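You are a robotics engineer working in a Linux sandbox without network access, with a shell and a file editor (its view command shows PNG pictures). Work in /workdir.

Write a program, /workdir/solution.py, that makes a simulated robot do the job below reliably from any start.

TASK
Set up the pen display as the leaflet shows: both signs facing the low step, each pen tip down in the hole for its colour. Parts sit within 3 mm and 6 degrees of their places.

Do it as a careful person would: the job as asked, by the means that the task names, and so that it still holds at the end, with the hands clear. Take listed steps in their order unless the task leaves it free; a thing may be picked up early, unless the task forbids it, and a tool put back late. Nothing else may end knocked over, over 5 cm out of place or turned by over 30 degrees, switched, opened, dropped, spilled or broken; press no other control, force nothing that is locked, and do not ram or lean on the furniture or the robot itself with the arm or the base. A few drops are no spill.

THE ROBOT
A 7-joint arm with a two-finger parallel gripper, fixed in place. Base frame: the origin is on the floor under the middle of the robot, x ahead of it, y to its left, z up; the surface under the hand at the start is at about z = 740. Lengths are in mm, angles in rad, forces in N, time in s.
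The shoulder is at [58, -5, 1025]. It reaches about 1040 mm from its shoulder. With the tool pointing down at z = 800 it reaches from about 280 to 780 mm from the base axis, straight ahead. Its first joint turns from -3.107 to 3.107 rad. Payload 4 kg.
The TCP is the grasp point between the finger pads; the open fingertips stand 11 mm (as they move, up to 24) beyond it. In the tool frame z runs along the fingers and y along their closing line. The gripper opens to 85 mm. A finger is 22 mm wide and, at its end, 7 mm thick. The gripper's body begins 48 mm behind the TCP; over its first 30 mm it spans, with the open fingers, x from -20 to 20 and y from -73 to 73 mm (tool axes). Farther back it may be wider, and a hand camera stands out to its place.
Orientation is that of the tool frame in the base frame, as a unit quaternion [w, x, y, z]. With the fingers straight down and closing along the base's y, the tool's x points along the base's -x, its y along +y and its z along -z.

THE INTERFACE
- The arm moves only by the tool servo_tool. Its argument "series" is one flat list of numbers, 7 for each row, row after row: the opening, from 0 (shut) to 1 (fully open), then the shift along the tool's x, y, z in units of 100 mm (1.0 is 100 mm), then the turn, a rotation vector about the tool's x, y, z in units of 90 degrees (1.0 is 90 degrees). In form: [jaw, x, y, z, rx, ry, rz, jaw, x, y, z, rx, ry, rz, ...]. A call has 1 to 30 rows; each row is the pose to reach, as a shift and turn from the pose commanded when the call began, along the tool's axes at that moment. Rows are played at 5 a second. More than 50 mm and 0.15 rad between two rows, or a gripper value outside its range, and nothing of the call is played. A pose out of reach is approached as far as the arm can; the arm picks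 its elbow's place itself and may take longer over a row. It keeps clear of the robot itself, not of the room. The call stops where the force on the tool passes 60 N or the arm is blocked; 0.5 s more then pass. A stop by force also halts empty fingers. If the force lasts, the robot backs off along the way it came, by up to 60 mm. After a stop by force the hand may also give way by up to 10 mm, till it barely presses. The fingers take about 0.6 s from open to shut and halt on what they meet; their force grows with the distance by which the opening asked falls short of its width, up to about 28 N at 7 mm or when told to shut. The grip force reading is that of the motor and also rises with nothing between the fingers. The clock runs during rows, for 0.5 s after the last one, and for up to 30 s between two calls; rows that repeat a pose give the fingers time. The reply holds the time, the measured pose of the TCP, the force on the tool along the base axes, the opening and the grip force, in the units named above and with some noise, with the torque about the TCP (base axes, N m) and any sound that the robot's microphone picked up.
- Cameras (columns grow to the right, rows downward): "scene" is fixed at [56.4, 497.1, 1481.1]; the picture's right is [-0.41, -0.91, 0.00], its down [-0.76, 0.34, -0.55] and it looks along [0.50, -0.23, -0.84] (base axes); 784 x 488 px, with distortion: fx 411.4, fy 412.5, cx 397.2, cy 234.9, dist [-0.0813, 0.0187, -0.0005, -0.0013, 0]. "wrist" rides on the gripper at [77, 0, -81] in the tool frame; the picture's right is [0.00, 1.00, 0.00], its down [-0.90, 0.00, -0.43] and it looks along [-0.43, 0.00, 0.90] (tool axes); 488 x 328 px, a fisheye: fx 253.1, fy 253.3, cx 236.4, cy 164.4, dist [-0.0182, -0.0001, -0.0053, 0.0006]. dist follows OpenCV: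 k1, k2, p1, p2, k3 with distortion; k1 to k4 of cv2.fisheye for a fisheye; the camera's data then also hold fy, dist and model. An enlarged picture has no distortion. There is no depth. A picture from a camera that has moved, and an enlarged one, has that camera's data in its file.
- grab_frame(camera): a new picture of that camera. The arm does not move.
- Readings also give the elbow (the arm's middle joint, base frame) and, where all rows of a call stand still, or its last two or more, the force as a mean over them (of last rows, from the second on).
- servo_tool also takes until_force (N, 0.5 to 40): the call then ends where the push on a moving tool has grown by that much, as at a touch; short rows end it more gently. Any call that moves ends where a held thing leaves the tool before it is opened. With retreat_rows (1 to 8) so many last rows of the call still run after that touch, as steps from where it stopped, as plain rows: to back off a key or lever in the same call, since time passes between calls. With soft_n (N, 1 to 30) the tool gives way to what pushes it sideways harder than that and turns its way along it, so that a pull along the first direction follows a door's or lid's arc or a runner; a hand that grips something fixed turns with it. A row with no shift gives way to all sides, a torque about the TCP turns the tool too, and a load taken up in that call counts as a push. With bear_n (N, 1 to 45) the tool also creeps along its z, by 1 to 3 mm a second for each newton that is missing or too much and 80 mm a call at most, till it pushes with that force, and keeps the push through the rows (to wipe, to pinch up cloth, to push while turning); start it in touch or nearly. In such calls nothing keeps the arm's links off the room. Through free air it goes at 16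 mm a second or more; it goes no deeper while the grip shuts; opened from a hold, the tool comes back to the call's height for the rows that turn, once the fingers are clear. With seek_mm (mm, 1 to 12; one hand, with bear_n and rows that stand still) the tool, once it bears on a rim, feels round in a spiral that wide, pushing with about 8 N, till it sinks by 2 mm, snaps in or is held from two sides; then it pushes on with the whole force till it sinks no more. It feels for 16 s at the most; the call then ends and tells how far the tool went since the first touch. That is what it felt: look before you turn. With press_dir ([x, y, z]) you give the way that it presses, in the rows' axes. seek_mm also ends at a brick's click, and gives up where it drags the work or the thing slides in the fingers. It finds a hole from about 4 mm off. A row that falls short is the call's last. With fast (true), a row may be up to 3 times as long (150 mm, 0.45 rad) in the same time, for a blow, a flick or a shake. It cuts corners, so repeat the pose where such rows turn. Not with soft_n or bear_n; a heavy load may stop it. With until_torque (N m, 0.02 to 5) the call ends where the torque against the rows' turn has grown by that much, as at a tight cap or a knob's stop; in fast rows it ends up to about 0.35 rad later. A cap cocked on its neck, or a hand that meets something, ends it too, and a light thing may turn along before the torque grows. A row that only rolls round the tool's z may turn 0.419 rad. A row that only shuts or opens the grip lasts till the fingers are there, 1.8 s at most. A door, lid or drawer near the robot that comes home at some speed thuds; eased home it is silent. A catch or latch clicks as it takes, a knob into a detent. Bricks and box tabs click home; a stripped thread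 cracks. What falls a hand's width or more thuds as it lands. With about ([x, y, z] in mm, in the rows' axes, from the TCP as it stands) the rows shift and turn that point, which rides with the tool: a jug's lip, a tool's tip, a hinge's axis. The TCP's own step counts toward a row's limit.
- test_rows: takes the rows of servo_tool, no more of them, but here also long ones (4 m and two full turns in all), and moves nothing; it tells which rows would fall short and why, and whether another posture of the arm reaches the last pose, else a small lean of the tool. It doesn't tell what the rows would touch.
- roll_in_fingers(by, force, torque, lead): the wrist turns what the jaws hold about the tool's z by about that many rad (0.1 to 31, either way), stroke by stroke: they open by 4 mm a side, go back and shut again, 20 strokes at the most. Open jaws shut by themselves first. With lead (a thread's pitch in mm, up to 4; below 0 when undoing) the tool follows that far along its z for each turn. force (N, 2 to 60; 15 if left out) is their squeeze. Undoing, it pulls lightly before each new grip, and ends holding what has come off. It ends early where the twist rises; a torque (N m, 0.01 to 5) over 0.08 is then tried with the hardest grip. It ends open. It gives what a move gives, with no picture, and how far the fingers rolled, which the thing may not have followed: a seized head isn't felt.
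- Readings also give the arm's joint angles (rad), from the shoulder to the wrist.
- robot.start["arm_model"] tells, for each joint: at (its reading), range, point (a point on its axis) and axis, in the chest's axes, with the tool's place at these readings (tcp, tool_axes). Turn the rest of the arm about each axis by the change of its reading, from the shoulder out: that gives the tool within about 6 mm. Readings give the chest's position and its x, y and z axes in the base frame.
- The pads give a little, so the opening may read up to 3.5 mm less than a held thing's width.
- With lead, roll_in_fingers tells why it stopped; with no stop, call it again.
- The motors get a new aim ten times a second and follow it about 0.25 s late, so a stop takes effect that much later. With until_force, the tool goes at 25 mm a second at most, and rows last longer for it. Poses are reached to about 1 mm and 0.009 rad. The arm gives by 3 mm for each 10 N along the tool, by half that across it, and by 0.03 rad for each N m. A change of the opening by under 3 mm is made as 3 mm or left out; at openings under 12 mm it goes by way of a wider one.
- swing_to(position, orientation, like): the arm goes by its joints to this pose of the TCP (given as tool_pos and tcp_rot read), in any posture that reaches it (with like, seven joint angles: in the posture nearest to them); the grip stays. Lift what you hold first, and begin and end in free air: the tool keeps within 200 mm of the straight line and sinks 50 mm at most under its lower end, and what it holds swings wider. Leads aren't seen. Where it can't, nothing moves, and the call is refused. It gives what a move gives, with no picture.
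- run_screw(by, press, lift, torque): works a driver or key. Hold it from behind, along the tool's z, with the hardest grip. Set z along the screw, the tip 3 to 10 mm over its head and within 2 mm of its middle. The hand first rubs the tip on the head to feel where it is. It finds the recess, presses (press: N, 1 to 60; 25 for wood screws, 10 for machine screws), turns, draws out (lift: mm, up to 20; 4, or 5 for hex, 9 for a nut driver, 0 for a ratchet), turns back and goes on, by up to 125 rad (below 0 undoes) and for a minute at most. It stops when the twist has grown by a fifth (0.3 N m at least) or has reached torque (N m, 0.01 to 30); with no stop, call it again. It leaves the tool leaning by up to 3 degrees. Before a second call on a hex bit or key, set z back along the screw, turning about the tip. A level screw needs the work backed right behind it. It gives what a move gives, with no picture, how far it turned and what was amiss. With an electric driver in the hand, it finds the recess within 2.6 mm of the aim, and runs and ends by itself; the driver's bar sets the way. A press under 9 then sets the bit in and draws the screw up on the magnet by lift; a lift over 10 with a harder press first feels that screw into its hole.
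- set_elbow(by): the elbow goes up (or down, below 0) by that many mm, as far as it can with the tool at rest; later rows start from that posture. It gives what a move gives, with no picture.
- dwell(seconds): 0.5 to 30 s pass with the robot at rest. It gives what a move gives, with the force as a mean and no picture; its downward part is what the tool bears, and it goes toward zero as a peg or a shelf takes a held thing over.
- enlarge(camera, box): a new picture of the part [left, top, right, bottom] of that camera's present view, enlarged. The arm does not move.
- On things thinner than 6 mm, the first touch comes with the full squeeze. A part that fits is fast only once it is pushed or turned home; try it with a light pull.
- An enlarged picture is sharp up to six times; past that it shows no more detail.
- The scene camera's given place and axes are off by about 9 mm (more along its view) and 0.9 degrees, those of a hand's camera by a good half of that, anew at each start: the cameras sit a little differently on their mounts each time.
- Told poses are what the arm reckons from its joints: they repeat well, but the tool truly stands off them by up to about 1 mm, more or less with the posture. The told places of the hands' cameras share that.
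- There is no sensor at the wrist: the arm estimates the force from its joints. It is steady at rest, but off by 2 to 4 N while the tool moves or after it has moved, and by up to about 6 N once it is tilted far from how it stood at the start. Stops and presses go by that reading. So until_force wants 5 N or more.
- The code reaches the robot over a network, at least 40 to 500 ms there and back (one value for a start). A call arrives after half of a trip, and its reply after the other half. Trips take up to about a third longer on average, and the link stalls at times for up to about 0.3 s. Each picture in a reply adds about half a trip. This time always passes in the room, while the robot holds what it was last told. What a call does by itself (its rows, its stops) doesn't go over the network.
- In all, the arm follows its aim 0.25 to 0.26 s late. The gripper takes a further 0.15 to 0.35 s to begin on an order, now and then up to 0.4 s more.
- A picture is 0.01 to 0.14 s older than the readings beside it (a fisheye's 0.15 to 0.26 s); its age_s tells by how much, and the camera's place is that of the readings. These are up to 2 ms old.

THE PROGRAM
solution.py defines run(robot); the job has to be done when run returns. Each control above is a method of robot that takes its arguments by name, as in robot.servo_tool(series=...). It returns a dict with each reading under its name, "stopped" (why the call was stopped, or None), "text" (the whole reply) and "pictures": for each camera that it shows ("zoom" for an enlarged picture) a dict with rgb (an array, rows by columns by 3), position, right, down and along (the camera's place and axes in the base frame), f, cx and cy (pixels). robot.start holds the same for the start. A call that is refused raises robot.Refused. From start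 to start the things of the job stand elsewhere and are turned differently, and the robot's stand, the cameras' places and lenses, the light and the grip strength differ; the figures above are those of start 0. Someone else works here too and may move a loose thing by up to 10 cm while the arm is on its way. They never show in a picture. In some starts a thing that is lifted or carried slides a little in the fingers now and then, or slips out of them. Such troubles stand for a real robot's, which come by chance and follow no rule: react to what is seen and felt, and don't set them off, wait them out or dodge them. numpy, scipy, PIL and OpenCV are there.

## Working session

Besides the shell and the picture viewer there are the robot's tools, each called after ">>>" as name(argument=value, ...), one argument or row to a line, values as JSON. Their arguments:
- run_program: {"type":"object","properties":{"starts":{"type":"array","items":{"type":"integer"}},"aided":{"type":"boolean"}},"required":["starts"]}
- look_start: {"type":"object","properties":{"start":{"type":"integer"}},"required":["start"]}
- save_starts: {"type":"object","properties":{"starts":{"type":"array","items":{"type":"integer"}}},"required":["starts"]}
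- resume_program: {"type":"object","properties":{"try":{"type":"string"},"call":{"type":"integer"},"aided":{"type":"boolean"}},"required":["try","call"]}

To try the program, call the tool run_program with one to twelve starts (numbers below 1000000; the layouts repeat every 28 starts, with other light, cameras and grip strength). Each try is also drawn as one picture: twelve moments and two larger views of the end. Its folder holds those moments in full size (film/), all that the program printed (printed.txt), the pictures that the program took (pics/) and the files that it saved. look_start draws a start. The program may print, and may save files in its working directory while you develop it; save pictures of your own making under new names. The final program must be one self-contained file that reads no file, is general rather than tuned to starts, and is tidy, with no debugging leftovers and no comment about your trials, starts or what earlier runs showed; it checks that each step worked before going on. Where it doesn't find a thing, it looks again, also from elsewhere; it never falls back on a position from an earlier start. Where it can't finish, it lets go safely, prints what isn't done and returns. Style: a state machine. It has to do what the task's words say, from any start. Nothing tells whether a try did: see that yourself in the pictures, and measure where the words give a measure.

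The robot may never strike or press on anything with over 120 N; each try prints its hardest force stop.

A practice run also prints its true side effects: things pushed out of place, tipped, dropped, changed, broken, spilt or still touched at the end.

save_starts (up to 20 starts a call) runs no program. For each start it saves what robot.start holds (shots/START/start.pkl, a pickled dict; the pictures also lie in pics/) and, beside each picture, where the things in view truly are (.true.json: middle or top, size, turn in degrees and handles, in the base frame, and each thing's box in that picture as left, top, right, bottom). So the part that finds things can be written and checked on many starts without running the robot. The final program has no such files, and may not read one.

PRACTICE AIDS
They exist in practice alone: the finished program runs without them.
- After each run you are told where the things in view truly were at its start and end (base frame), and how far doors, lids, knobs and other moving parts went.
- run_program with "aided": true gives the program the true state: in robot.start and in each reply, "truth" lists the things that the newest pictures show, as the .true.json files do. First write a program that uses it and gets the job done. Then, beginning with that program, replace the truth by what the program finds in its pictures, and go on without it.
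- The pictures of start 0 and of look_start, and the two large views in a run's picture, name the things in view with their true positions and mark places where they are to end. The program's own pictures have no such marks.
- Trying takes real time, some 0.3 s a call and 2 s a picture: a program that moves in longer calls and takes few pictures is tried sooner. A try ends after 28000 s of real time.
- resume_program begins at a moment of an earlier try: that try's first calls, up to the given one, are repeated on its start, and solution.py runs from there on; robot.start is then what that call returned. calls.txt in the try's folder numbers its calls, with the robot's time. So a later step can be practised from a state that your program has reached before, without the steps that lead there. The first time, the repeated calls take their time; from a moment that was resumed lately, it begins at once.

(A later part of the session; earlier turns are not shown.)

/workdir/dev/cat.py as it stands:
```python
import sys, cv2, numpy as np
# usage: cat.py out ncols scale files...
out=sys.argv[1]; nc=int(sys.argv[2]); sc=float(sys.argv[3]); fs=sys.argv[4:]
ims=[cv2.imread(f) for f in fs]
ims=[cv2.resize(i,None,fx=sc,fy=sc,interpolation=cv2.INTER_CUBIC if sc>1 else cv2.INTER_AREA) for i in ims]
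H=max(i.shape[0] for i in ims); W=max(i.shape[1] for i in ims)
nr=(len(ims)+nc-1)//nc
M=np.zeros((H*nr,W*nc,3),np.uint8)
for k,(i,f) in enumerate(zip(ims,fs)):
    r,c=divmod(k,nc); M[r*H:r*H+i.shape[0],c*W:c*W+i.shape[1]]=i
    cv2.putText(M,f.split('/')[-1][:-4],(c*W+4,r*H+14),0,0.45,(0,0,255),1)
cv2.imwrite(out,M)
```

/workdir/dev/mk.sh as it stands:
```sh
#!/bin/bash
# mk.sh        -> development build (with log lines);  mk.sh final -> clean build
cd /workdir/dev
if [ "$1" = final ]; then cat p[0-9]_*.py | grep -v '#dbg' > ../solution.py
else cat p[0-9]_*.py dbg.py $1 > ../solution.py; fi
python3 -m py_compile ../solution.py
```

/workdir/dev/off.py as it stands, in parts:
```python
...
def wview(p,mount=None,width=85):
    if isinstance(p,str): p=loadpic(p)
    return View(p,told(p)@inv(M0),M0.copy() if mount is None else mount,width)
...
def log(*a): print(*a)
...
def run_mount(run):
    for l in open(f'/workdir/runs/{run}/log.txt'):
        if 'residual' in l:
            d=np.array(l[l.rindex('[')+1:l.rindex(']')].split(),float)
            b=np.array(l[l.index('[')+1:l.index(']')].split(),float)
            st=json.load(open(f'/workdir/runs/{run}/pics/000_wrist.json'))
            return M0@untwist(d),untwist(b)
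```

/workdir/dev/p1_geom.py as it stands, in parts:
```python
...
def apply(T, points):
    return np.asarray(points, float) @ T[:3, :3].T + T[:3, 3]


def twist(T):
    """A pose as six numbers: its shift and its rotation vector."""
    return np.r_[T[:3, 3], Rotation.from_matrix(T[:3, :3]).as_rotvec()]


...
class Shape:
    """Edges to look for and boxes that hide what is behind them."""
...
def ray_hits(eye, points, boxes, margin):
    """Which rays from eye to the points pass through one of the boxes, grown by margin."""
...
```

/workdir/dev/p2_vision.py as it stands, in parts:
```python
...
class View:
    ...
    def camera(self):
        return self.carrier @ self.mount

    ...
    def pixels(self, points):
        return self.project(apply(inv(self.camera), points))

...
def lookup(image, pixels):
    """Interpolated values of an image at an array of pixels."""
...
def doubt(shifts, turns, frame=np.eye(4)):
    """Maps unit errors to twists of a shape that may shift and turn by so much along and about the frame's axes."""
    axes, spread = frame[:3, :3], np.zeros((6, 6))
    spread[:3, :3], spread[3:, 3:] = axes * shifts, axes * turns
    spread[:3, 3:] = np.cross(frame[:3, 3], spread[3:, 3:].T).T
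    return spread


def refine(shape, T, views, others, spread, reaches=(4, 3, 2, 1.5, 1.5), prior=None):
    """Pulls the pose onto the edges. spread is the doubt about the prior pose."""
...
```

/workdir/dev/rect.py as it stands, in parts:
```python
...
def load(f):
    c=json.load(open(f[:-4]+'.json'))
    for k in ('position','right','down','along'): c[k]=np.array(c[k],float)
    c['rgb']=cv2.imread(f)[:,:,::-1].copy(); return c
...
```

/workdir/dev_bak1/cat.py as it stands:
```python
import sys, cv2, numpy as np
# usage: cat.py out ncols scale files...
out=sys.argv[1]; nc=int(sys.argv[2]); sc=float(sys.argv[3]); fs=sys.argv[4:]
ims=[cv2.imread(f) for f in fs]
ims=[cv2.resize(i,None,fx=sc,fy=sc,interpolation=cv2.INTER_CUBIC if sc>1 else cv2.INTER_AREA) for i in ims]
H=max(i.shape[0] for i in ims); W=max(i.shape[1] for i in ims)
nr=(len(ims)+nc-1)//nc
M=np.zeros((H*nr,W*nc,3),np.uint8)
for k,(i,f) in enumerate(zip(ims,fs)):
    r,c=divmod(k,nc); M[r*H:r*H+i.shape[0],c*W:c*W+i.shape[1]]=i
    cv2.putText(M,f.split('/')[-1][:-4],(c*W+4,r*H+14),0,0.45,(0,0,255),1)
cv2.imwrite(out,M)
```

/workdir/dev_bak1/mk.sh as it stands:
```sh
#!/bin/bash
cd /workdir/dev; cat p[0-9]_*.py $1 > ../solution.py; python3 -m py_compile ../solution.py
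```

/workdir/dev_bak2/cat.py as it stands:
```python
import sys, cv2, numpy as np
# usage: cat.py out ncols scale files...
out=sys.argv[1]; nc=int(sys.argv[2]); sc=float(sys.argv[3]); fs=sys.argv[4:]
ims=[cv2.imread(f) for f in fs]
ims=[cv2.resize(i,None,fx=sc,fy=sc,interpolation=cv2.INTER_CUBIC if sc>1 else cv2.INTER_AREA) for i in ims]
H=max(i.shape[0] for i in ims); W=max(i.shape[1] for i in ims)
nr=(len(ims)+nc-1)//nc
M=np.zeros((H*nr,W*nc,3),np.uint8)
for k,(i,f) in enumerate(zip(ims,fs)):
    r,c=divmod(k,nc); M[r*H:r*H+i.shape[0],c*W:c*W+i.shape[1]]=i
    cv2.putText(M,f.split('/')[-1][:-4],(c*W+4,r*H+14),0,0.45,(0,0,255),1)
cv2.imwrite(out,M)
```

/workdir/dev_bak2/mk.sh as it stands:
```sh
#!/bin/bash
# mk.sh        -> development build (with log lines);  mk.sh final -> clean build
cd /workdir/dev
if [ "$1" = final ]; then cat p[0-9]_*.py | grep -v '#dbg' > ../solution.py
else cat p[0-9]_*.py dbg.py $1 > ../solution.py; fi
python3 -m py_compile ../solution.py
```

>>> run_program(
  starts=[8,16,24,28,44],
  aided=true,
)

```text
start 8: the program ran to its end; ended at 0 s after 1 calls; force stops 0; side effects: none; picture: runs/014_start8/film.png
truly, at the start (base frame, mm): resin base middle [475.0, 106.0, 752.0], turned -96.0 degrees; stepped side middle [538.0, 444.0, 846.0], turned -93.0 degrees; stepped side middle [534.0, 369.0, 846.0], turned -93.0 degrees; riser block middle [535.0, 299.0, 777.0], turned -3.0 degrees; pen rail middle [370.0, 376.0, 770.0], turned -93.0 degrees; pen rail middle [427.0, 374.0, 770.0], turned -93.0 degrees; header sign middle [570.0, -180.0, 775.0], turned -90.0 degrees; price sign middle [505.0, -180.0, 766.0], turned -90.0 degrees; green click pen middle [365.0, -239.0, 830.0], turned -90.0 degrees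; blue click pen middle [425.0, -179.0, 830.0], turned -90.0 degrees; purple click pen middle [364.0, -121.0, 830.0], turned -90.0 degrees; red click pen middle [424.0, -241.0, 830.0], turned -90.0 degrees; gold click pen middle [425.0, -119.0, 830.0], turned -90.0 degrees; pink click pen middle [365.0, -179.0, 830.0], turned -90.0 degrees; pen and sign board middle [465.0, -180.0, 769.0], turned -90.0 degrees; pen display leaflet middle [791.0, 56.0, 873.0], turned -74.0 degrees
truly, at the end (base frame, mm): resin base middle [475.0, 106.0, 752.0], turned -96.0 degrees; stepped side middle [538.0, 444.0, 846.0], turned -93.0 degrees; stepped side middle [534.0, 369.0, 846.0], turned -93.0 degrees; riser block middle [535.0, 299.0, 777.0], turned -3.0 degrees; pen rail middle [370.0, 376.0, 770.0], turned -93.0 degrees; pen rail middle [427.0, 374.0, 770.0], turned -93.0 degrees; header sign middle [570.0, -180.0, 775.0], turned -90.0 degrees; price sign middle [505.0, -180.0, 766.0], turned -90.0 degrees; green click pen middle [365.0, -239.0, 830.0], turned -90.0 degrees; blue click pen middle [425.0, -179.0, 830.0], turned -90.0 degrees; purple click pen middle [364.0, -121.0, 830.0], turned -90.0 degrees; red click pen middle [424.0, -241.0, 830.0], turned -90.0 degrees; gold click pen middle [425.0, -119.0, 830.0], turned -90.0 degrees; pink click pen middle [365.0, -179.0, 830.0], turned -90.0 degrees; pen and sign board middle [465.0, -180.0, 769.0], turned -90.0 degrees; pen display leaflet middle [791.0, 56.0, 873.0], turned -74.0 degrees

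start 16: the program ran to its end; ended at 0 s after 1 calls; force stops 0; side effects: none; picture: runs/014_start16/film.png
truly, at the start (base frame, mm): resin base middle [442.0, 33.0, 752.0], turned -177.0 degrees; stepped side middle [528.0, 398.0, 846.0], turned -91.0 degrees; stepped side middle [527.0, 323.0, 846.0], turned -91.0 degrees; riser block middle [533.0, 215.0, 777.0], turned -82.0 degrees; pen rail middle [363.0, 326.0, 770.0], turned -91.0 degrees; pen rail middle [420.0, 325.0, 770.0], turned -91.0 degrees; header sign middle [596.0, -288.0, 775.0], turned -98.0 degrees; price sign middle [532.0, -279.0, 766.0], turned -98.0 degrees; green click pen middle [385.0, -319.0, 830.0], turned -98.0 degrees; blue click pen middle [453.0, -267.0, 830.0], turned -98.0 degrees; purple click pen middle [400.0, -202.0, 830.0], turned -98.0 degrees; red click pen middle [443.0, -329.0, 830.0], turned -98.0 degrees; gold click pen middle [460.0, -208.0, 830.0], turned -98.0 degrees; pink click pen middle [393.0, -259.0, 830.0], turned -98.0 degrees; stand parts board middle [471.0, 324.0, 753.0], turned -91.0 degrees; pen display leaflet middle [784.0, -20.0, 873.0], turned -88.0 degrees
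truly, at the end (base frame, mm): resin base middle [442.0, 33.0, 752.0], turned -177.0 degrees; stepped side middle [528.0, 398.0, 846.0], turned -91.0 degrees; stepped side middle [527.0, 323.0, 846.0], turned -91.0 degrees; riser block middle [533.0, 215.0, 777.0], turned -82.0 degrees; pen rail middle [363.0, 326.0, 770.0], turned -91.0 degrees; pen rail middle [420.0, 325.0, 770.0], turned -91.0 degrees; header sign middle [596.0, -288.0, 775.0], turned -98.0 degrees; price sign middle [532.0, -279.0, 766.0], turned -98.0 degrees; green click pen middle [385.0, -319.0, 830.0], turned -98.0 degrees; blue click pen middle [453.0, -267.0, 830.0], turned -98.0 degrees; purple click pen middle [400.0, -202.0, 830.0], turned -98.0 degrees; red click pen middle [443.0, -329.0, 830.0], turned -98.0 degrees; gold click pen middle [460.0, -208.0, 830.0], turned -98.0 degrees; pink click pen middle [393.0, -259.0, 830.0], turned -98.0 degrees; stand parts board middle [471.0, 324.0, 753.0], turned -91.0 degrees; pen display leaflet middle [784.0, -20.0, 873.0], turned -88.0 degrees

start 24: the program ran to its end; ended at 0 s after 1 calls; force stops 0; side effects: none; picture: runs/014_start24/film.png
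truly, at the start (base frame, mm): resin base middle [432.0, 359.0, 752.0], turned -120.0 degrees; stepped side middle [183.0, 623.0, 846.0], turned -44.0 degrees; stepped side middle [237.0, 571.0, 846.0], turned -44.0 degrees; riser block middle [290.0, 525.0, 777.0], turned 46.0 degrees; pen rail middle [123.0, 453.0, 770.0], turned -44.0 degrees; pen rail middle [163.0, 494.0, 770.0], turned -44.0 degrees; header sign middle [697.0, 224.0, 775.0], turned -50.0 degrees; price sign middle [647.0, 182.0, 766.0], turned -50.0 degrees; green click pen middle [578.0, 46.0, 830.0], turned -50.0 degrees; blue click pen middle [585.0, 131.0, 830.0], turned -50.0 degrees; purple click pen middle [501.0, 136.0, 830.0], turned -50.0 degrees; red click pen middle [625.0, 83.0, 830.0], turned -50.0 degrees; gold click pen middle [546.0, 177.0, 830.0], turned -50.0 degrees; pink click pen middle [539.0, 92.0, 830.0], turned -50.0 degrees; stand parts board middle [198.0, 530.0, 753.0], turned -44.0 degrees; pen display leaflet middle [677.0, 515.0, 873.0], turned -40.0 degrees
truly, at the end (base frame, mm): resin base middle [432.0, 359.0, 752.0], turned -120.0 degrees; stepped side middle [183.0, 623.0, 846.0], turned -44.0 degrees; stepped side middle [237.0, 571.0, 846.0], turned -44.0 degrees; riser block middle [290.0, 525.0, 777.0], turned 46.0 degrees; pen rail middle [123.0, 453.0, 770.0], turned -44.0 degrees; pen rail middle [163.0, 494.0, 770.0], turned -44.0 degrees; header sign middle [697.0, 224.0, 775.0], turned -50.0 degrees; price sign middle [647.0, 182.0, 766.0], turned -50.0 degrees; green click pen middle [578.0, 46.0, 830.0], turned -50.0 degrees; blue click pen middle [585.0, 131.0, 830.0], turned -50.0 degrees; purple click pen middle [501.0, 136.0,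 830.0], turned -50.0 degrees; red click pen middle [625.0, 83.0, 830.0], turned -50.0 degrees; gold click pen middle [546.0, 177.0, 830.0], turned -50.0 degrees; pink click pen middle [539.0, 92.0, 830.0], turned -50.0 degrees; stand parts board middle [198.0, 530.0, 753.0], turned -44.0 degrees; pen display leaflet middle [677.0, 515.0, 873.0], turned -40.0 degrees

start 28: the program ran to its end; ended at 0 s after 1 calls; force stops 0; side effects: none; picture: runs/014_start28/film.png
truly, at the start (base frame, mm): resin base middle [396.0, 83.0, 752.0], turned -9.0 degrees; stepped side middle [545.0, 426.0, 846.0], turned -105.0 degrees; stepped side middle [526.0, 354.0, 846.0], turned -105.0 degrees; riser block middle [526.0, 273.0, 777.0], turned 54.0 degrees; pen rail middle [367.0, 396.0, 770.0], turned -105.0 degrees; pen rail middle [422.0, 382.0, 770.0], turned -105.0 degrees; header sign middle [570.0, -180.0, 775.0], turned -90.0 degrees; price sign middle [505.0, -180.0, 766.0], turned -90.0 degrees; green click pen middle [365.0, -239.0, 830.0], turned -90.0 degrees; blue click pen middle [425.0, -179.0, 830.0], turned -90.0 degrees; purple click pen middle [364.0, -121.0, 830.0], turned -90.0 degrees; red click pen middle [424.0, -241.0, 830.0], turned -90.0 degrees; gold click pen middle [425.0, -119.0, 830.0], turned -90.0 degrees; pink click pen middle [365.0, -179.0, 830.0], turned -90.0 degrees; pen display leaflet middle [773.0, 195.0, 873.0], turned -89.0 degrees; pen and sign board middle [465.0, -180.0, 769.0], turned -90.0 degrees
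truly, at the end (base frame, mm): resin base middle [396.0, 83.0, 752.0], turned -9.0 degrees; stepped side middle [545.0, 426.0, 846.0], turned -105.0 degrees; stepped side middle [526.0, 354.0, 846.0], turned -105.0 degrees; riser block middle [526.0, 273.0, 777.0], turned 54.0 degrees; pen rail middle [367.0, 396.0, 770.0], turned -105.0 degrees; pen rail middle [422.0, 382.0, 770.0], turned -105.0 degrees; header sign middle [570.0, -180.0, 775.0], turned -90.0 degrees; price sign middle [505.0, -180.0, 766.0], turned -90.0 degrees; green click pen middle [365.0, -239.0, 830.0], turned -90.0 degrees; blue click pen middle [425.0, -179.0, 830.0], turned -90.0 degrees; purple click pen middle [364.0, -121.0, 830.0], turned -90.0 degrees; red click pen middle [424.0, -241.0, 830.0], turned -90.0 degrees; gold click pen middle [425.0, -119.0, 830.0], turned -90.0 degrees; pink click pen middle [365.0, -179.0, 830.0], turned -90.0 degrees; pen display leaflet middle [773.0, 195.0, 873.0], turned -89.0 degrees; pen and sign board middle [465.0, -180.0, 769.0], turned -90.0 degrees

start 44: the program ran to its end; ended at 0 s after 0 calls; force stops 0; side effects: none; picture: runs/014_start44/film.png
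truly, at the start (base frame, mm): resin base middle [442.0, 33.0, 752.0], turned -177.0 degrees; stepped side middle [528.0, 398.0, 846.0], turned -91.0 degrees; stepped side middle [527.0, 323.0, 846.0], turned -91.0 degrees; riser block middle [533.0, 215.0, 777.0], turned -82.0 degrees; pen rail middle [363.0, 326.0, 770.0], turned -91.0 degrees; pen rail middle [420.0, 325.0, 770.0], turned -91.0 degrees; header sign middle [596.0, -288.0, 775.0], turned -98.0 degrees; price sign middle [532.0, -279.0, 766.0], turned -98.0 degrees; green click pen middle [385.0, -319.0, 830.0], turned -98.0 degrees; blue click pen middle [453.0, -267.0, 830.0], turned -98.0 degrees; purple click pen middle [400.0, -202.0, 830.0], turned -98.0 degrees; red click pen middle [443.0, -329.0, 830.0], turned -98.0 degrees; gold click pen middle [460.0, -208.0, 830.0], turned -98.0 degrees; pink click pen middle [393.0, -259.0, 830.0], turned -98.0 degrees; stand parts board middle [471.0, 324.0, 753.0], turned -91.0 degrees
truly, at the end (base frame, mm): resin base middle [442.0, 33.0, 752.0], turned -177.0 degrees; stepped side middle [528.0, 398.0, 846.0], turned -91.0 degrees; stepped side middle [527.0, 323.0, 846.0], turned -91.0 degrees; riser block middle [533.0, 215.0, 777.0], turned -82.0 degrees; pen rail middle [363.0, 326.0, 770.0], turned -91.0 degrees; pen rail middle [420.0, 325.0, 770.0], turned -91.0 degrees; header sign middle [596.0, -288.0, 775.0], turned -98.0 degrees; price sign middle [532.0, -279.0, 766.0], turned -98.0 degrees; green click pen middle [385.0, -319.0, 830.0], turned -98.0 degrees; blue click pen middle [453.0, -267.0, 830.0], turned -98.0 degrees; purple click pen middle [400.0, -202.0, 830.0], turned -98.0 degrees; red click pen middle [443.0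, -329.0, 830.0], turned -98.0 degrees; gold click pen middle [460.0, -208.0, 830.0], turned -98.0 degrees; pink click pen middle [393.0, -259.0, 830.0], turned -98.0 degrees; stand parts board middle [471.0, 324.0, 753.0], turned -91.0 degrees
no leaflet [{'name': 'resin base', 'centre': [442.0, 33.0, 752.0], 'size': [240.0, 160.0, 24.0], 'yaw': -177.0, 'tilt': 0, 'foot_top_z': [740.0, 764.0]}, {'name': 'stepped side', 'centre': [528.0, 398.0, 846.0], 'size': [6.0, 134.0, 204.0], 'yaw': -91.0, 'tilt': 0, 'foot_top_z': [744.0, 948.0]}, {'name': 'step
```

```bash
cd /workdir/dev && ./mk.sh && python3 cat.py a.png 4 0.6 ../runs/014_start{8,16,24,28}/pics/001_zoom.png && python3 -c "
import cv2; print(cv2.imread('/workdir/dev/a.png').shape)"
```

```text
(293, 1880, 3)
```

View /workdir/dev/a.png

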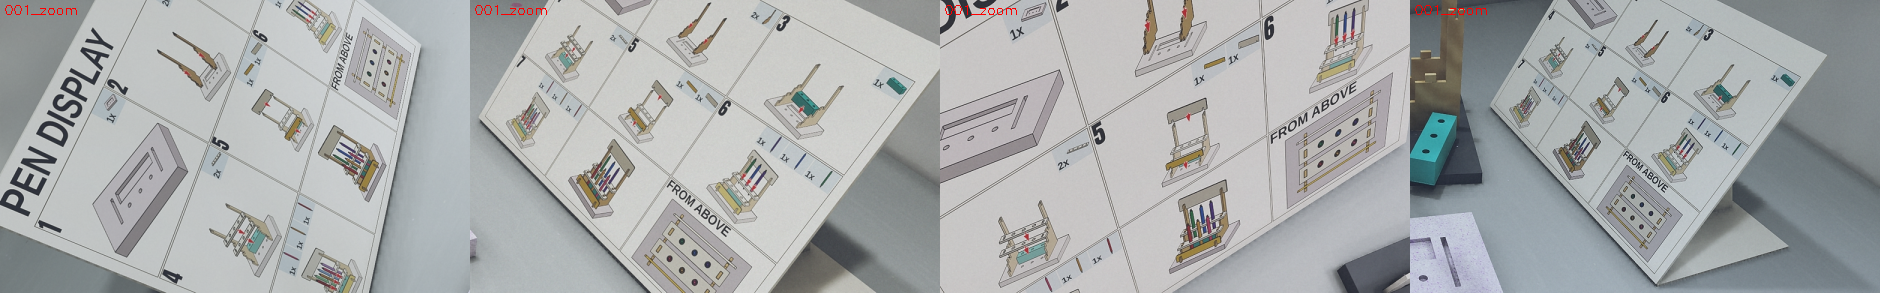

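```bash
cd /workdir/dev && python3 - <<'E'
import cv2,numpy as np
C={8:(358,165,60),16:(135,185,55),24:(265,228,58),28:(172,148,42)}
ims=[]
for k,(x,y,r) in C.items():
    im=cv2.imread(f'../runs/014_start{k}/pics/001_zoom.png'); x,y,r=[int(v/0.6) for v in (x,y,r)]
    c=im[max(y-r,0):y+r,max(x-r,0):x+r]; ims.append(cv2.resize(c,(340,340),interpolation=cv2.INTER_CUBIC))
cv2.imwrite('a.png',np.hstack(ims))
E
```

```text
(no output)
```

View /workdir/dev/a.png

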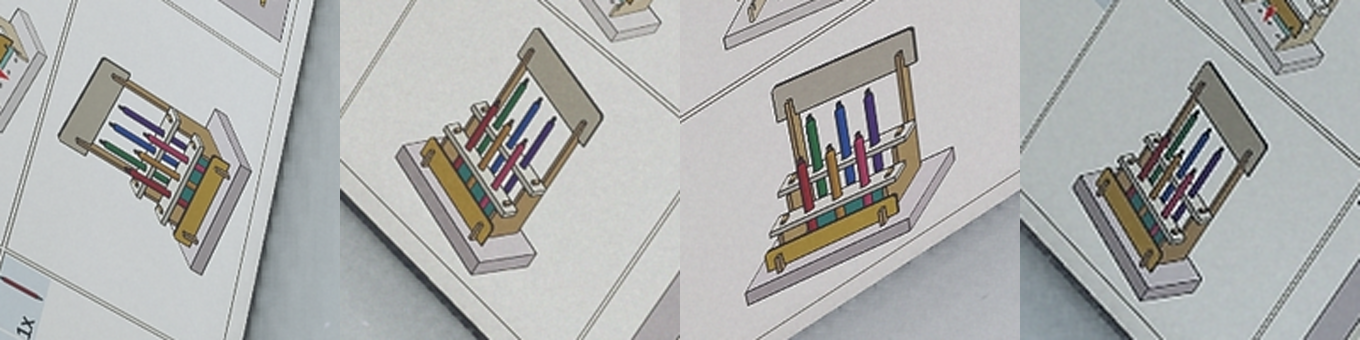

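```bash
cd /workdir/dev && grep -n "" ../runs/013_start9/log.txt | sed -n 18,110p | cut -c1-130; grep -H residual ../runs/013*/log.txt | sed 's/.*start//' | cut -c1-170
```

```text
18:  holder parts board [ 0.003  1.679 -0.498  0.001  0.     0.001] 0.86 1128
19:  riser [231.725 542.027 759.535   0.049   0.013   0.732] 1.0 248
20:[67] choose 
21:[67] approach left side
22:  grasp [   0.     0.    15.    26.2 -128.8]
23:  part [ 0.296  0.247  0.06  -0.     0.    -0.   ] 0.93 215
24:[80] take left side
25:  grip 6.1 [ 0.8 -0.4 -0.2] [ 0.025 -0.338 -0.626 -0.     0.002  0.007]
26:  lifted 6.1 [ 0.8  0.4 -1.7] None
27:[87] carry left side
28:  way 17.5 level 881
29:[100] insert left side
30:  part [-0.186 -0.227  0.329 -0.005  0.    -0.   ] 0.73 69
31:  part [-0.221 -2.356 -2.093 -0.073  0.001  0.   ] 0.91 79
32:  holder base [-0.331  0.266  0.079  0.    -0.    -0.   ] 0.99 281
33:  hover [-0.052 -0.041 16.887 -0.004 -0.001 -0.004] [ 0.1  0.9 -0.4]
34:  down  [-0.317  0.346 -0.567 -0.006  0.002  0.003] [1.066 1.022 4.4  ] None
35:  part [ 0.039 -0.186 -0.087 -0.001 -0.001  0.001] 0.87 76
36:  seen  [-0.277  0.159 -0.653 -0.007  0.002  0.004]
37:[105] release left side
38:  left  20.0 [ 0.  -0.2 -2.2] None
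39:[110] check left side
40:  part [-0.053 -0.284 -0.08   0.    -0.001  0.001] 0.83 130
41:  check True [-0.053 -0.284 -0.08   0.    -0.001  0.001]
42:[110] choose left side
43:[110] approach right side
44:  grasp [  0.    0.   26.4  26.2 -81.1]
45:  way 18.0 level 995
46:  part [ 0.536  0.439  0.076 -0.     0.     0.   ] 0.92 230
47:[124] take right side
48:  grip 6.1 [ 0.4 -0.3 -0.7] [-0.014  0.197 -0.208  0.001 -0.002 -0.001]
49:  lifted 6.1 [ 0.2 -0.2 -1.7] None
50:[132] carry right side
51:  way 18.0 level 1035
52:[147] insert right side
53:  part [ 0.227  0.353 -0.029  0.002 -0.002  0.002] 0.6 57
54:  part [ 0.062  1.725  3.644  0.048 -0.002  0.004] 0.76 70
55:  holder base [ 0.337 -0.802 -0.246  0.     0.     0.001] 0.93 366
56:  hover [-0.047 -0.011 16.786  0.007  0.001 -0.001] [ 2.  -0.2 -0.4]
57:  down  [ 0.086  0.332 15.126  0.004  0.001 -0.001] [ 0.103 -0.979  1.2  ] stopped in row 5: the force on
58:  part [ 0.071 -0.176  0.136 -0.002  0.     0.001] 0.79 73
59:  part [ 0.014 -0.861 -0.22  -0.02   0.001  0.001] 0.85 78
60:  seen  [ 0.157  0.155 15.261  0.002  0.001 -0.   ]
61:[153] insert right side
62:  part [-0.188  0.156 -0.069  0.001 -0.    -0.   ] 0.78 72
63:  part [-0.176  0.092 -0.423 -0.002 -0.    -0.   ] 0.8 74
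64:  holder base [-0.144  0.339  0.224  0.     0.    -0.   ] 0.94 371
65:  hover [-0.343 -0.3   16.504 -0.004 -0.002 -0.   ] [ 1.1 -0.7 -0.4]
66:  down  [-0.408 -0.174 14.604 -0.004 -0.002 -0.   ] [ 0.923 -0.719  0.7  ] stopped in row 5: the force on
67:  part [ 0.085 -0.313  0.023 -0.003  0.002 -0.001] 0.77 71
68:  part [ 0.039 -0.865 -0.51  -0.019  0.003 -0.   ] 0.85 78
69:  seen  [-0.323 -0.487 14.628 -0.008 -0.    -0.001]
70:[158] insert right side
71:  part [-0.212  0.138  0.003  0.002 -0.    -0.   ] 0.83 76
72:  holder base [ 0.132 -0.207 -0.298  0.     0.    -0.   ] 0.92 364
73:  hover [-0.375 -0.515 16.578  0.001  0.007 -0.003] [ 1.5  0.2 -0.9]
74:  down  [-0.466  0.11  15.018 -0.002  0.007 -0.003] [ 0.728 -0.025  0.2  ] stopped in row 5: the force on
75:  part [ 0.162 -0.225  0.04  -0.002 -0.001  0.001] 0.85 78
76:  seen  [-0.305 -0.115 15.057 -0.003  0.006 -0.002]
77:[163] insert right side
78:  part [-0.016 -0.019  0.084  0.001  0.001 -0.001] 0.79 73
79:  part [-0.047 -1.632 -1.963 -0.038  0.001 -0.001] 0.84 77
80:  holder base [-0.169 -0.079  0.194  0.     0.    -0.   ] 0.92 362
81:  hover [ 0.048 -0.278 17.111  0.    -0.    -0.   ] [ 0.5 -0.1 -1. ]
82:  down  [ 0.043 -0.193 15.021  0.001  0.002 -0.   ] [0.187 0.255 0.2  ] stopped in row 5: the force on
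83:  part [-0.087 -0.291 -0.136  0.001 -0.001  0.001] 0.83 76
84:  seen  [-0.044 -0.484 14.884  0.002  0.002  0.001]
85:[169] insert right side
86:  part [-0.096  0.24   0.44  -0.003  0.     0.001] 0.83 76
87:  holder base [ 0.025  0.03  -0.067  0.     0.     0.   ] 0.93 369
88:  hover [-0.321 -0.436 16.492 -0.001  0.002  0.001] [ 0.9  0.  -1.2]
89:  down  [-0.068 -0.076 15.282 -0.002 -0.001  0.001] [ 0.448 -0.565 -0.7  ] stopped in row 5: the force on
90:  part [ 0.027 -0.56  -0.229  0.001  0.002 -0.001] 0.79 73
91:  part [-0.005 -1.752 -2.058 -0.043  0.002 -0.001] 0.8 74
92:  seen  [-0.041 -0.637 15.054 -0.     0.001  0.001]
93:[174] insert right side
94:  part [-0.03  -0.152 -0.046 -0.    -0.     0.001] 0.8 74
95:  holder base [-0.013 -0.331 -0.007  0.     0.     0.   ] 0.94 369
96:  hover [ 0.064 -0.088 16.525  0.     0.003  0.   ] [-0.7 -0.3 -0.7]
97:  down  [-0.065  0.163 14.825  0.     0.003  0.   ] [-0.534 -0.353 -0.6  ] stopped in row 5: the force on
98:  part [ 0.082  0.198  0.18  -0.    -0.     0.001] 0.82 75
99:  seen  [ 0.018  0.361 15.005  0.     0.003  0.001]
100:[179] insert right side
101:  part [-0.146  0.197  0.09   0.001 -0.    -0.   ] 0.76 70
102:  part [-0.187 -1.175 -3.615 -0.067  0.001 -0.   ] 0.85 74
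103:  holder base [-0.036  0.369  0.032  0.     0.     0.   ] 0.93 366
104:  hover [-0.016 -0.118 17.133 -0.002 -0.001  0.002] [ 0.9 -0.1 -1.3]
105:  down  [-0.022  0.065 -0.356 -0.006  0.001  0.004] [-1.055  1.287  4.2  ] None
106:  part [-0.133 -0.562  0.03  -0.005  0.    -0.001] 0.8 71
107:  part [-0.104 -0.816  1.148 -0.002  0.001 -0.001] 0.88 78
108:  seen  [-0.153 -0.497 -0.322 -0.011  0.002  0.003]
109:[184] release right side
110:  left  20.0 [ 0.5  0.2 -1.4] None
10/log.txt:  base [253.265 413.656 763.991   0.      0.      0.173] residual 0.363648414069674 [  3.146  -1.238 -10.414   0.009  -0.001   0.004]
11/log.txt:  base [400.728 332.321 763.996   0.      0.     -0.392] residual 0.7418797132165398 [-0.976  4.258 -3.586  0.001 -0.001  0.001]
12/log.txt:  base [363.213 321.114 763.991   0.      0.      1.383] residual 0.37891462687587163 [ 0.352  2.121 -8.703  0.007  0.006  0.002]
13/log.txt:  base [458.299 381.418 764.006   0.     -0.      1.299] residual 0.48735345098271887 [ 1.444  2.862  7.319  0.004 -0.003  0.005]
14/log.txt:  base [453.936 454.449 763.995  -0.     -0.     -2.22 ] residual 0.3955663844531164 [ 2.556 -1.25  -8.695  0.001 -0.008 -0.002]
2/log.txt:  base [330.803 449.109 764.01   -0.     -0.      2.325] residual 10.927979402648624 [ 6.088 -0.036 12.398 -0.015 -0.006 -0.002]
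3/log.txt:  base [429.811 333.865 764.004   0.      0.     -1.953] residual 0.30708884910594025 [-3.137 -3.824  2.828  0.004 -0.001 -0.002]
4/log.txt:  base [507.359  13.563 764.002  -0.      0.     -1.686] residual 0.46024944267486106 [ 2.632 -2.949  0.267 -0.006 -0.002 -0.007]
6/log.txt:  base [451.609 375.888 763.99    0.     -0.      2.422] residual 0.3449499607725609 [-3.723  2.981 -9.661 -0.006 -0.002  0.003]
7/log.txt:  base [362.099 296.618 764.004   0.      0.      2.813] residual 0.6319003869553774 [ 3.827 -3.299  1.913 -0.005  0.003 -0.001]
8/log.txt:  base [475.723 106.751 764.      0.      0.     -1.68 ] residual 0.48005920181385314 [-7.443  1.117  1.718 -0.003 -0.004 -0.001]
9/log.txt:  base [354.748 366.402 763.994   0.     -0.      0.313] residual 0.3210636382810219 [-1.446 -2.002 -9.175 -0.005 -0.005  0.004]
```

```bash
cd /workdir/dev && sed -n 40,80p ../runs/013_start9/calls.txt | cut -c1-100 | grep -n -i "enlarge\|grab"; ls ../runs/013_start9/pics/*.png | sed -n 14,30p | xargs -n1 basename | tr '\n' ' '; python3 - <<'E'
import json
for i in range(28):
    L=json.load(open(f'/workdir/shots/{i}/pics/000_scene.true.json'))['things']
    p=json.load(open(f'/workdir/shots/{i}/pics/000_scene.json'))
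    b=[t for t in L if t['name']=='resin base']
    print(i,p['position'],b[0].get('box') if b else None,end='; ')
E
```

```text
1:40 105.0 s enlarge
4:43 110.1 s enlarge
8:47 123.8 s enlarge
17:56 147.4 s enlarge
18:57 147.9 s enlarge
21:60 151.3 s enlarge
23:62 153.0 s enlarge
24:63 153.5 s enlarge
27:66 156.7 s enlarge
29:68 158.4 s enlarge
30:69 158.8 s enlarge
33:72 161.9 s enlarge
35:74 163.5 s enlarge
36:75 164.1 s enlarge
39:78 167.3 s enlarge
41:80 168.9 s enlarge
032_zoom.png 033_wrist.png 037_zoom.png 049_zoom.png 050_zoom.png 053_zoom.png 057_zoom.png 063_zoom.png 074_zoom.png 075_zoom.png 079_zoom.png 081_zoom.png 082_zoom.png 085_zoom.png 088_zoom.png 089_zoom.png 092_zoom.png 0 [56.4, 497.1, 1481.1] [456, 181, 573, 295]; 1 [398.4, 646.0, 1479.2] [232, 225, 380, 373]; 2 [57.6, 502.2, 1481.7] [392, 292, 525, 410]; 3 [407.6, -494.1, 1483.4] [131, 265, 205, 357]; 4 [226.9, -494.6, 1321.9] [221, 187, 352, 295]; 5 [397.8, 643.5, 1320.5] [310, 235, 447, 404]; 6 [401.6, 645.8, 1479.7] [361, 173, 491, 311]; 7 [400.0, 499.4, 1478.5] [279, 127, 416, 228]; 8 [221.6, 492.7, 1480.3] [236, 217, 365, 346]; 9 [396.5, 495.9, 1319.7] [246, 225, 452, 445]; 10 [395.8, 498.2, 1479.3] [321, 221, 449, 381]; 11 [397.9, 497.9, 1318.8] [214, 174, 405, 340]; 12 [396.3, 497.3, 1479.3] [270, 232, 405, 372]; 13 [402.2, 646.3, 1319.2] [371, 157, 509, 288]; 14 [401.5, 646.4, 1479.5] [344, 198, 470, 309]; 15 [397.6, 648.2, 1478.8] [276, 224, 358, 337]; 16 [223.4, -639.8, 1324.9] [319, 250, 460, 334]; 17 [220.4, 644.3, 1480.3] [273, 216, 388, 328]; 18 [393.2, 646.5, 1321.0] [279, 286, 387, 437]; 19 [395.8, 643.4, 1320.5] [235, 252, 397, 378]; 20 [399.1, 647.4, 1478.7] [259, 111, 413, 276]; 21 [401.1, 495.5, 1319.9] [311, 196, 451, 308]; 22 [400.5, 642.7, 1480.7] [297, 239, 447, 374]; 23 [394.2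, 645.1, 1481.5] [230, 310, 319, 439]; 24 [401.4, 500.4, 1318.6] [397, 192, 571, 365]; 25 [402.1, -488.0, 1487.4] [279, 375, 384, 465]; 26 [401.7, 643.5, 1320.8] [370, 186, 499, 289]; 27 [398.4, 496.1, 1479.7] [271, 188, 394, 334]; 
```

```bash
cd /workdir/dev && grep -n "header" ../runs/013_start9/log.txt; grep -n "enlarge" ../runs/013_start9/calls.txt | awk '{print $1,$2}' | tr '\n' ';' | cut -c1-1200; ls ../runs/013_start9/pics/*.png | xargs -n1 basename | sed 's/_zoom.png//' | tr '\n' ' '
```

```text
205:[318] approach header sign
209:[324] take header sign
212:[331] carry header sign
214:[338] insert header sign
221:[344] release header sign
223:[349] check header sign
226:[349] choose header sign
4:4 5.6;7:7 10.8;10:10 16.1;12:12 19.0;14:14 24.1;16:16 29.2;18:18 53.0;21:21 60.6;24:24 67.2;28:28 79.7;36:36 100.3;37:37 100.8;40:40 105.0;43:43 110.1;47:47 123.8;56:56 147.4;57:57 147.9;60:60 151.3;62:62 153.0;63:63 153.5;66:66 156.7;68:68 158.4;69:69 158.8;72:72 161.9;74:74 163.5;75:75 164.1;78:78 167.3;80:80 168.9;81:81 169.2;84:84 172.4;86:86 174.0;87:87 174.4;90:90 177.6;92:92 179.2;93:93 179.7;96:96 184.0;99:99 189.1;102:102 197.6;109:109 211.8;110:110 212.2;113:113 215.8;116:116 220.7;119:119 229.5;126:126 245.1;127:127 245.5;130:130 250.0;133:133 254.6;136:136 263.1;143:143 278.0;144:144 278.4;147:147 282.7;150:150 287.2;153:153 294.6;160:160 308.1;161:161 308.5;164:164 313.0;167:167 317.6;170:170 324.3;177:177 338.5;178:178 338.8;181:181 344.4;184:184 349.3;187:187 357.1;188:188 357.3;195:195 371.7;196:196 371.9;199:199 377.7;202:202 381.9;205:205 388.5;206:206 388.7;213:213 402.7;214:214 402.9;217:217 408.6;220:220 412.6;223:223 418.9;224:224 419.1;231:231 432.0;232:232 432.2;235:235 437.2;237:237 440.1;238:238 440.2;241:241 445.3;243:243 447.9;244:244 448.1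;247:247 453.1;249:249 455.6;250:250 455.8;253:253 460.8;255:255 463.4;256:256 463.6;259:259 468.5;261:261 471.1;2
000_scene.png 000_wrist.png 004_wrist.png 005 008_wrist.png 009 012_wrist.png 013 015 018 021 024 028 032 033_wrist.png 037 049 050 053 057 063 074 075 079 081 082 085 088 089 092 094 095 099 101 102 105 107 108 112 114 115 118 122 125 134 135 138 141 145 153 154 157 161 164 172 173 177 180 183 191 192 195 199 202 210 211 214 217 221 222 229 230 234 237 240 241 249 250 253 256 259 260 268 269 272 274 275 279 281 282 285 287 288 291 293 294 297 300 301 304 306 307 310 312_wrist.png 313_scene.png 
```

```bash
cd /workdir/dev && P=../runs/013_start9/pics; python3 cat.py a.png 6 0.62 $P/{049,074,114,210,191,268}_zoom.png && python3 -c "
import cv2; print(cv2.imread('/workdir/dev/a.png').shape)"
```

```text
(303, 1818, 3)
```

View /workdir/dev/a.png

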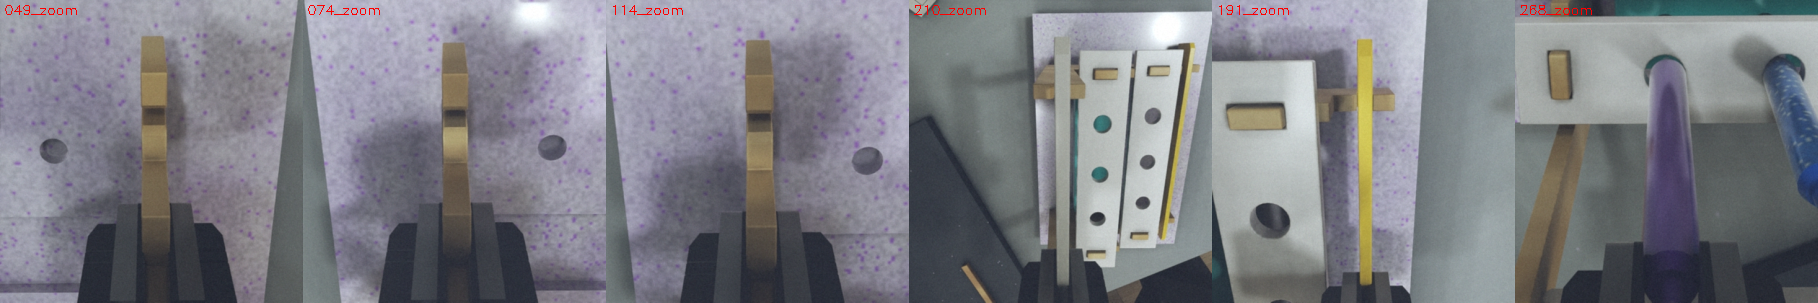

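```bash
cd /workdir/dev && cat > held_data.py <<'E'
from off import *
import re
def kind_of(name): return SIDES if 'side' in name else RISERS if 'riser' in name else RAILS if 'rail' in name else PRICES if 'price' in name else HEADERS if 'header' in name else PENS
def items(run):
    pics=sorted(glob.glob(f'/workdir/runs/{run}/pics/*_zoom.png')); k=0; out=[]; grasp=None
    mount,base=run_mount(run)
    L=open(f'/workdir/runs/{run}/log.txt').read().split('\n')
    for i,l in enumerate(L):
        m=re.match(r'\[\d+\] (\w+) ?(.*)',l)
        if not m: continue
        st,name=m.groups()
        if st=='approach':
            grasp=kind_of(name).grasps[int(float(L[i+1].split('[')[1].split()[0]))]; n=0
        cnt={'calibrate':6,'read_pen_board':2,'find_riser':1,'approach':2 if name.endswith('pen') else 1,'insert':3,'check':1,'park':1}.get(st,0)
        if st=='insert' and k+2<len(pics):
            n+=1
            out.append((name,n,'hover',pics[k],grasp,mount)); out.append((name,n,'down',pics[k+2],grasp,mount))
        k+=cnt
    return out
RUNS=sorted((os.path.basename(d) for d in glob.glob('/workdir/runs/013_start*')),key=lambda s:int(s.split('start')[1]))
E
cat > t.py <<'E'
from held_data import *
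def dense(shape):
    S=Shape(shape.edges,shape.boxes,spacing=0.8); return S
D={HEADERS:dense(HEADER),PRICES:dense(PRICE)}
for run in RUNS:
    row=[]
    for name,n,ph,f,g,mount in items(run):
        K=kind_of(name)
        if K not in D or n>1: continue
        v=wview(f,mount,K.width); T=v.carrier@inv(g)
        sp=doubt([5,0.5,7],[0.005,0.12,0.005],g)
        fit=refine(D[K],T,[v],[],sp,reaches=(6,4,3,2,2,2))
        d=twist(inv(g)@inv(T)@fit.T@g)
        row.append(f'{name[:2]} x{d[0]:5.1f} z{d[2]:5.1f} p{d[4]:6.3f} s{fit.share:.2f}')
    print(run[4:],' | '.join(row))
E
python3 t.py; sed -n 205,226p ../runs/013_start9/log.txt
```

```text
start2 
start3 pr x -1.2 z -2.9 p 0.021 s0.89 | pr x -0.3 z  0.0 p-0.015 s0.72 | he x -0.1 z -2.7 p-0.018 s0.86 | he x -0.0 z -1.2 p-0.019 s0.89
start4 pr x  0.3 z  2.0 p 0.020 s0.98 | pr x  0.3 z  1.8 p 0.016 s1.00 | he x  0.5 z -2.7 p-0.024 s0.80 | he x  0.5 z -2.8 p-0.018 s0.82
start6 pr x  0.9 z  0.3 p 0.004 s0.97 | pr x  1.2 z -3.3 p-0.017 s0.87 | he x -0.2 z -3.8 p-0.008 s0.89 | he x -0.1 z  0.9 p 0.019 s0.90
start7 pr x -1.5 z -8.6 p 0.047 s0.78 | pr x -1.2 z -6.3 p 0.041 s0.62 | he x -0.8 z-10.4 p 0.076 s0.72 | he x -0.9 z -9.7 p 0.067 s0.69
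start8 pr x  0.2 z -0.3 p-0.019 s0.97 | pr x  0.3 z  0.3 p-0.016 s0.98
start9 pr x  0.7 z  0.2 p-0.008 s0.98 | pr x  0.6 z  2.9 p 0.000 s0.99 | he x  0.9 z -1.3 p-0.057 s0.96 | he x  1.1 z -1.7 p-0.067 s0.94
start10 pr x  0.5 z  0.0 p 0.009 s0.99 | pr x  0.4 z  2.3 p 0.016 s0.99 | he x  0.6 z -4.1 p 0.033 s0.88 | he x  0.6 z -4.4 p 0.033 s0.88
start11 pr x -0.5 z -0.4 p-0.005 s1.00 | pr x -0.6 z -0.3 p-0.001 s1.00 | he x  0.2 z -0.1 p-0.037 s0.91 | he x  0.7 z -0.2 p-0.039 s0.87
start12 pr x  0.2 z  0.8 p 0.003 s0.99 | pr x -0.0 z  2.3 p 0.018 s0.98 | he x -0.5 z  3.5 p 0.027 s0.88 | he x  0.1 z  2.4 p-0.021 s0.89
start13 pr x  0.2 z -1.1 p-0.013 s0.99 | pr x  0.1 z -1.0 p-0.010 s1.00 | he x -0.4 z -0.0 p 0.025 s0.77 | he x  0.5 z -4.9 p 0.043 s0.61
start14 
[318] approach header sign
  grasp [  0.    0.   18.2  30.  -79.5]
  way 16.4 level 886
  part [ 0.62  -0.236  0.08   0.004  0.     0.   ] 1.0 117
[324] take header sign
  grip 4.0 [0.9 1.  0.9] [-0.424  0.225  0.802 -0.001  0.003  0.003]
  lifted 4.0 [-0.4  0.7 -1.9] None
[331] carry header sign
  way 18.0 level 1020
[338] insert header sign
  part [-0.047 -0.401 -0.157  0.     0.002 -0.   ] 0.95 63
  holder base [ 0.291 -0.078 -0.599 -0.001 -0.    -0.001] 0.84 771
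  hover [-0.038  0.12  29.205 -0.003 -0.004 -0.001] [ 0.   1.5 -0.3]
  down  [ 0.827 -0.104  0.156  0.     0.001 -0.001] [-0.369 -1.142  3.8  ] None
  part [-0.043  0.206 -0.105  0.     0.001  0.002] 0.89 59
  seen  [0.784 0.101 0.052 0.    0.003 0.001]
[344] release header sign
  left  17.9 [ 0.8 -0.2 -1.3] None
[349] check header sign
  part [ 0.333 -0.192  0.009  0.003  0.    -0.001] 0.98 166
  check True [ 0.333 -0.192  0.009  0.003  0.    -0.001]
[349] choose header sign
```

```bash
cd /workdir/dev && cat > t.py <<'E'
from held_data import *
cross=[e for e in SIDE.edges if abs(e[0][0]-e[1][0])>1]
V=np.array([[0,e[0][1],e[0][2]] for e in cross],float)
def profile(v,T):
    # strength of cross edges by viewing angle in the tool's x-z plane
    eye=apply(inv(T),v.camera[:3,3])
    phi=np.arange(0.1,1.0,0.0005)
    pts=np.stack([np.zeros_like(phi),eye[1]+105*np.sin(phi),eye[2]-105*np.cos(phi)],-1)
    pr=sum(lookup(v.soft,v.pixels(apply(T,pts+[x,0,0]))) for x in np.linspace(-1.6,1.6,9))/9
    return eye,phi,pr
rows=[]
for run in RUNS:
    for name,n,ph,f,g,mount in items(run):
        K=kind_of(name)
        if K is not SIDES or ph!='hover' or n>2: continue
        v=wview(f,mount,K.width); T=v.carrier@inv(g)
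        eye,phi,pr=profile(v,T)
        vis=V[~ray_hits(eye*[0,1,1],V,SIDE.boxes,-0.02)]
        a=np.arctan2(vis[:,1]-eye[1],eye[2]-vis[:,2])
        im=np.repeat(pr[None],30,0).astype(np.uint8).copy()
        e=np.linalg.norm(np.gradient(cv2.GaussianBlur(pr[:,None],(1,0),sigmaX=0,sigmaY=1.0)[:,0],axis=0),axis=1)
        im[20:]=np.clip(e*100,0,255)[None,:,None]
        for x in (a-0.1)/0.0005:
            if 0<=x<len(phi): im[:6,int(x)-1:int(x)+1]=(255,0,0)
        cv2.putText(im,f'{run[9:]} {name[:1]}{n}',(0,18),0,0.45,(0,0,255),1)
        rows.append(im)
cv2.imwrite('a.png',np.vstack(rows)[:,:,::-1]); print(len(rows)); print(vis[:12])
E
python3 t.py
```

```text
25
[[  0.   46.  190. ]
 [  0.   32.   92. ]
 [  0.   16.   92. ]
 [  0.   16.   80. ]
 [  0.    2.   80. ]
 [  0.  -14.   60. ]
 [  0.  -30.   60. ]
 [  0.  -30.   48. ]
 [  0.  -43.   48. ]
 [  0.  -43.   26. ]
 [  0.  -49.6  26. ]
 [  0.  -51.6  24. ]]
```

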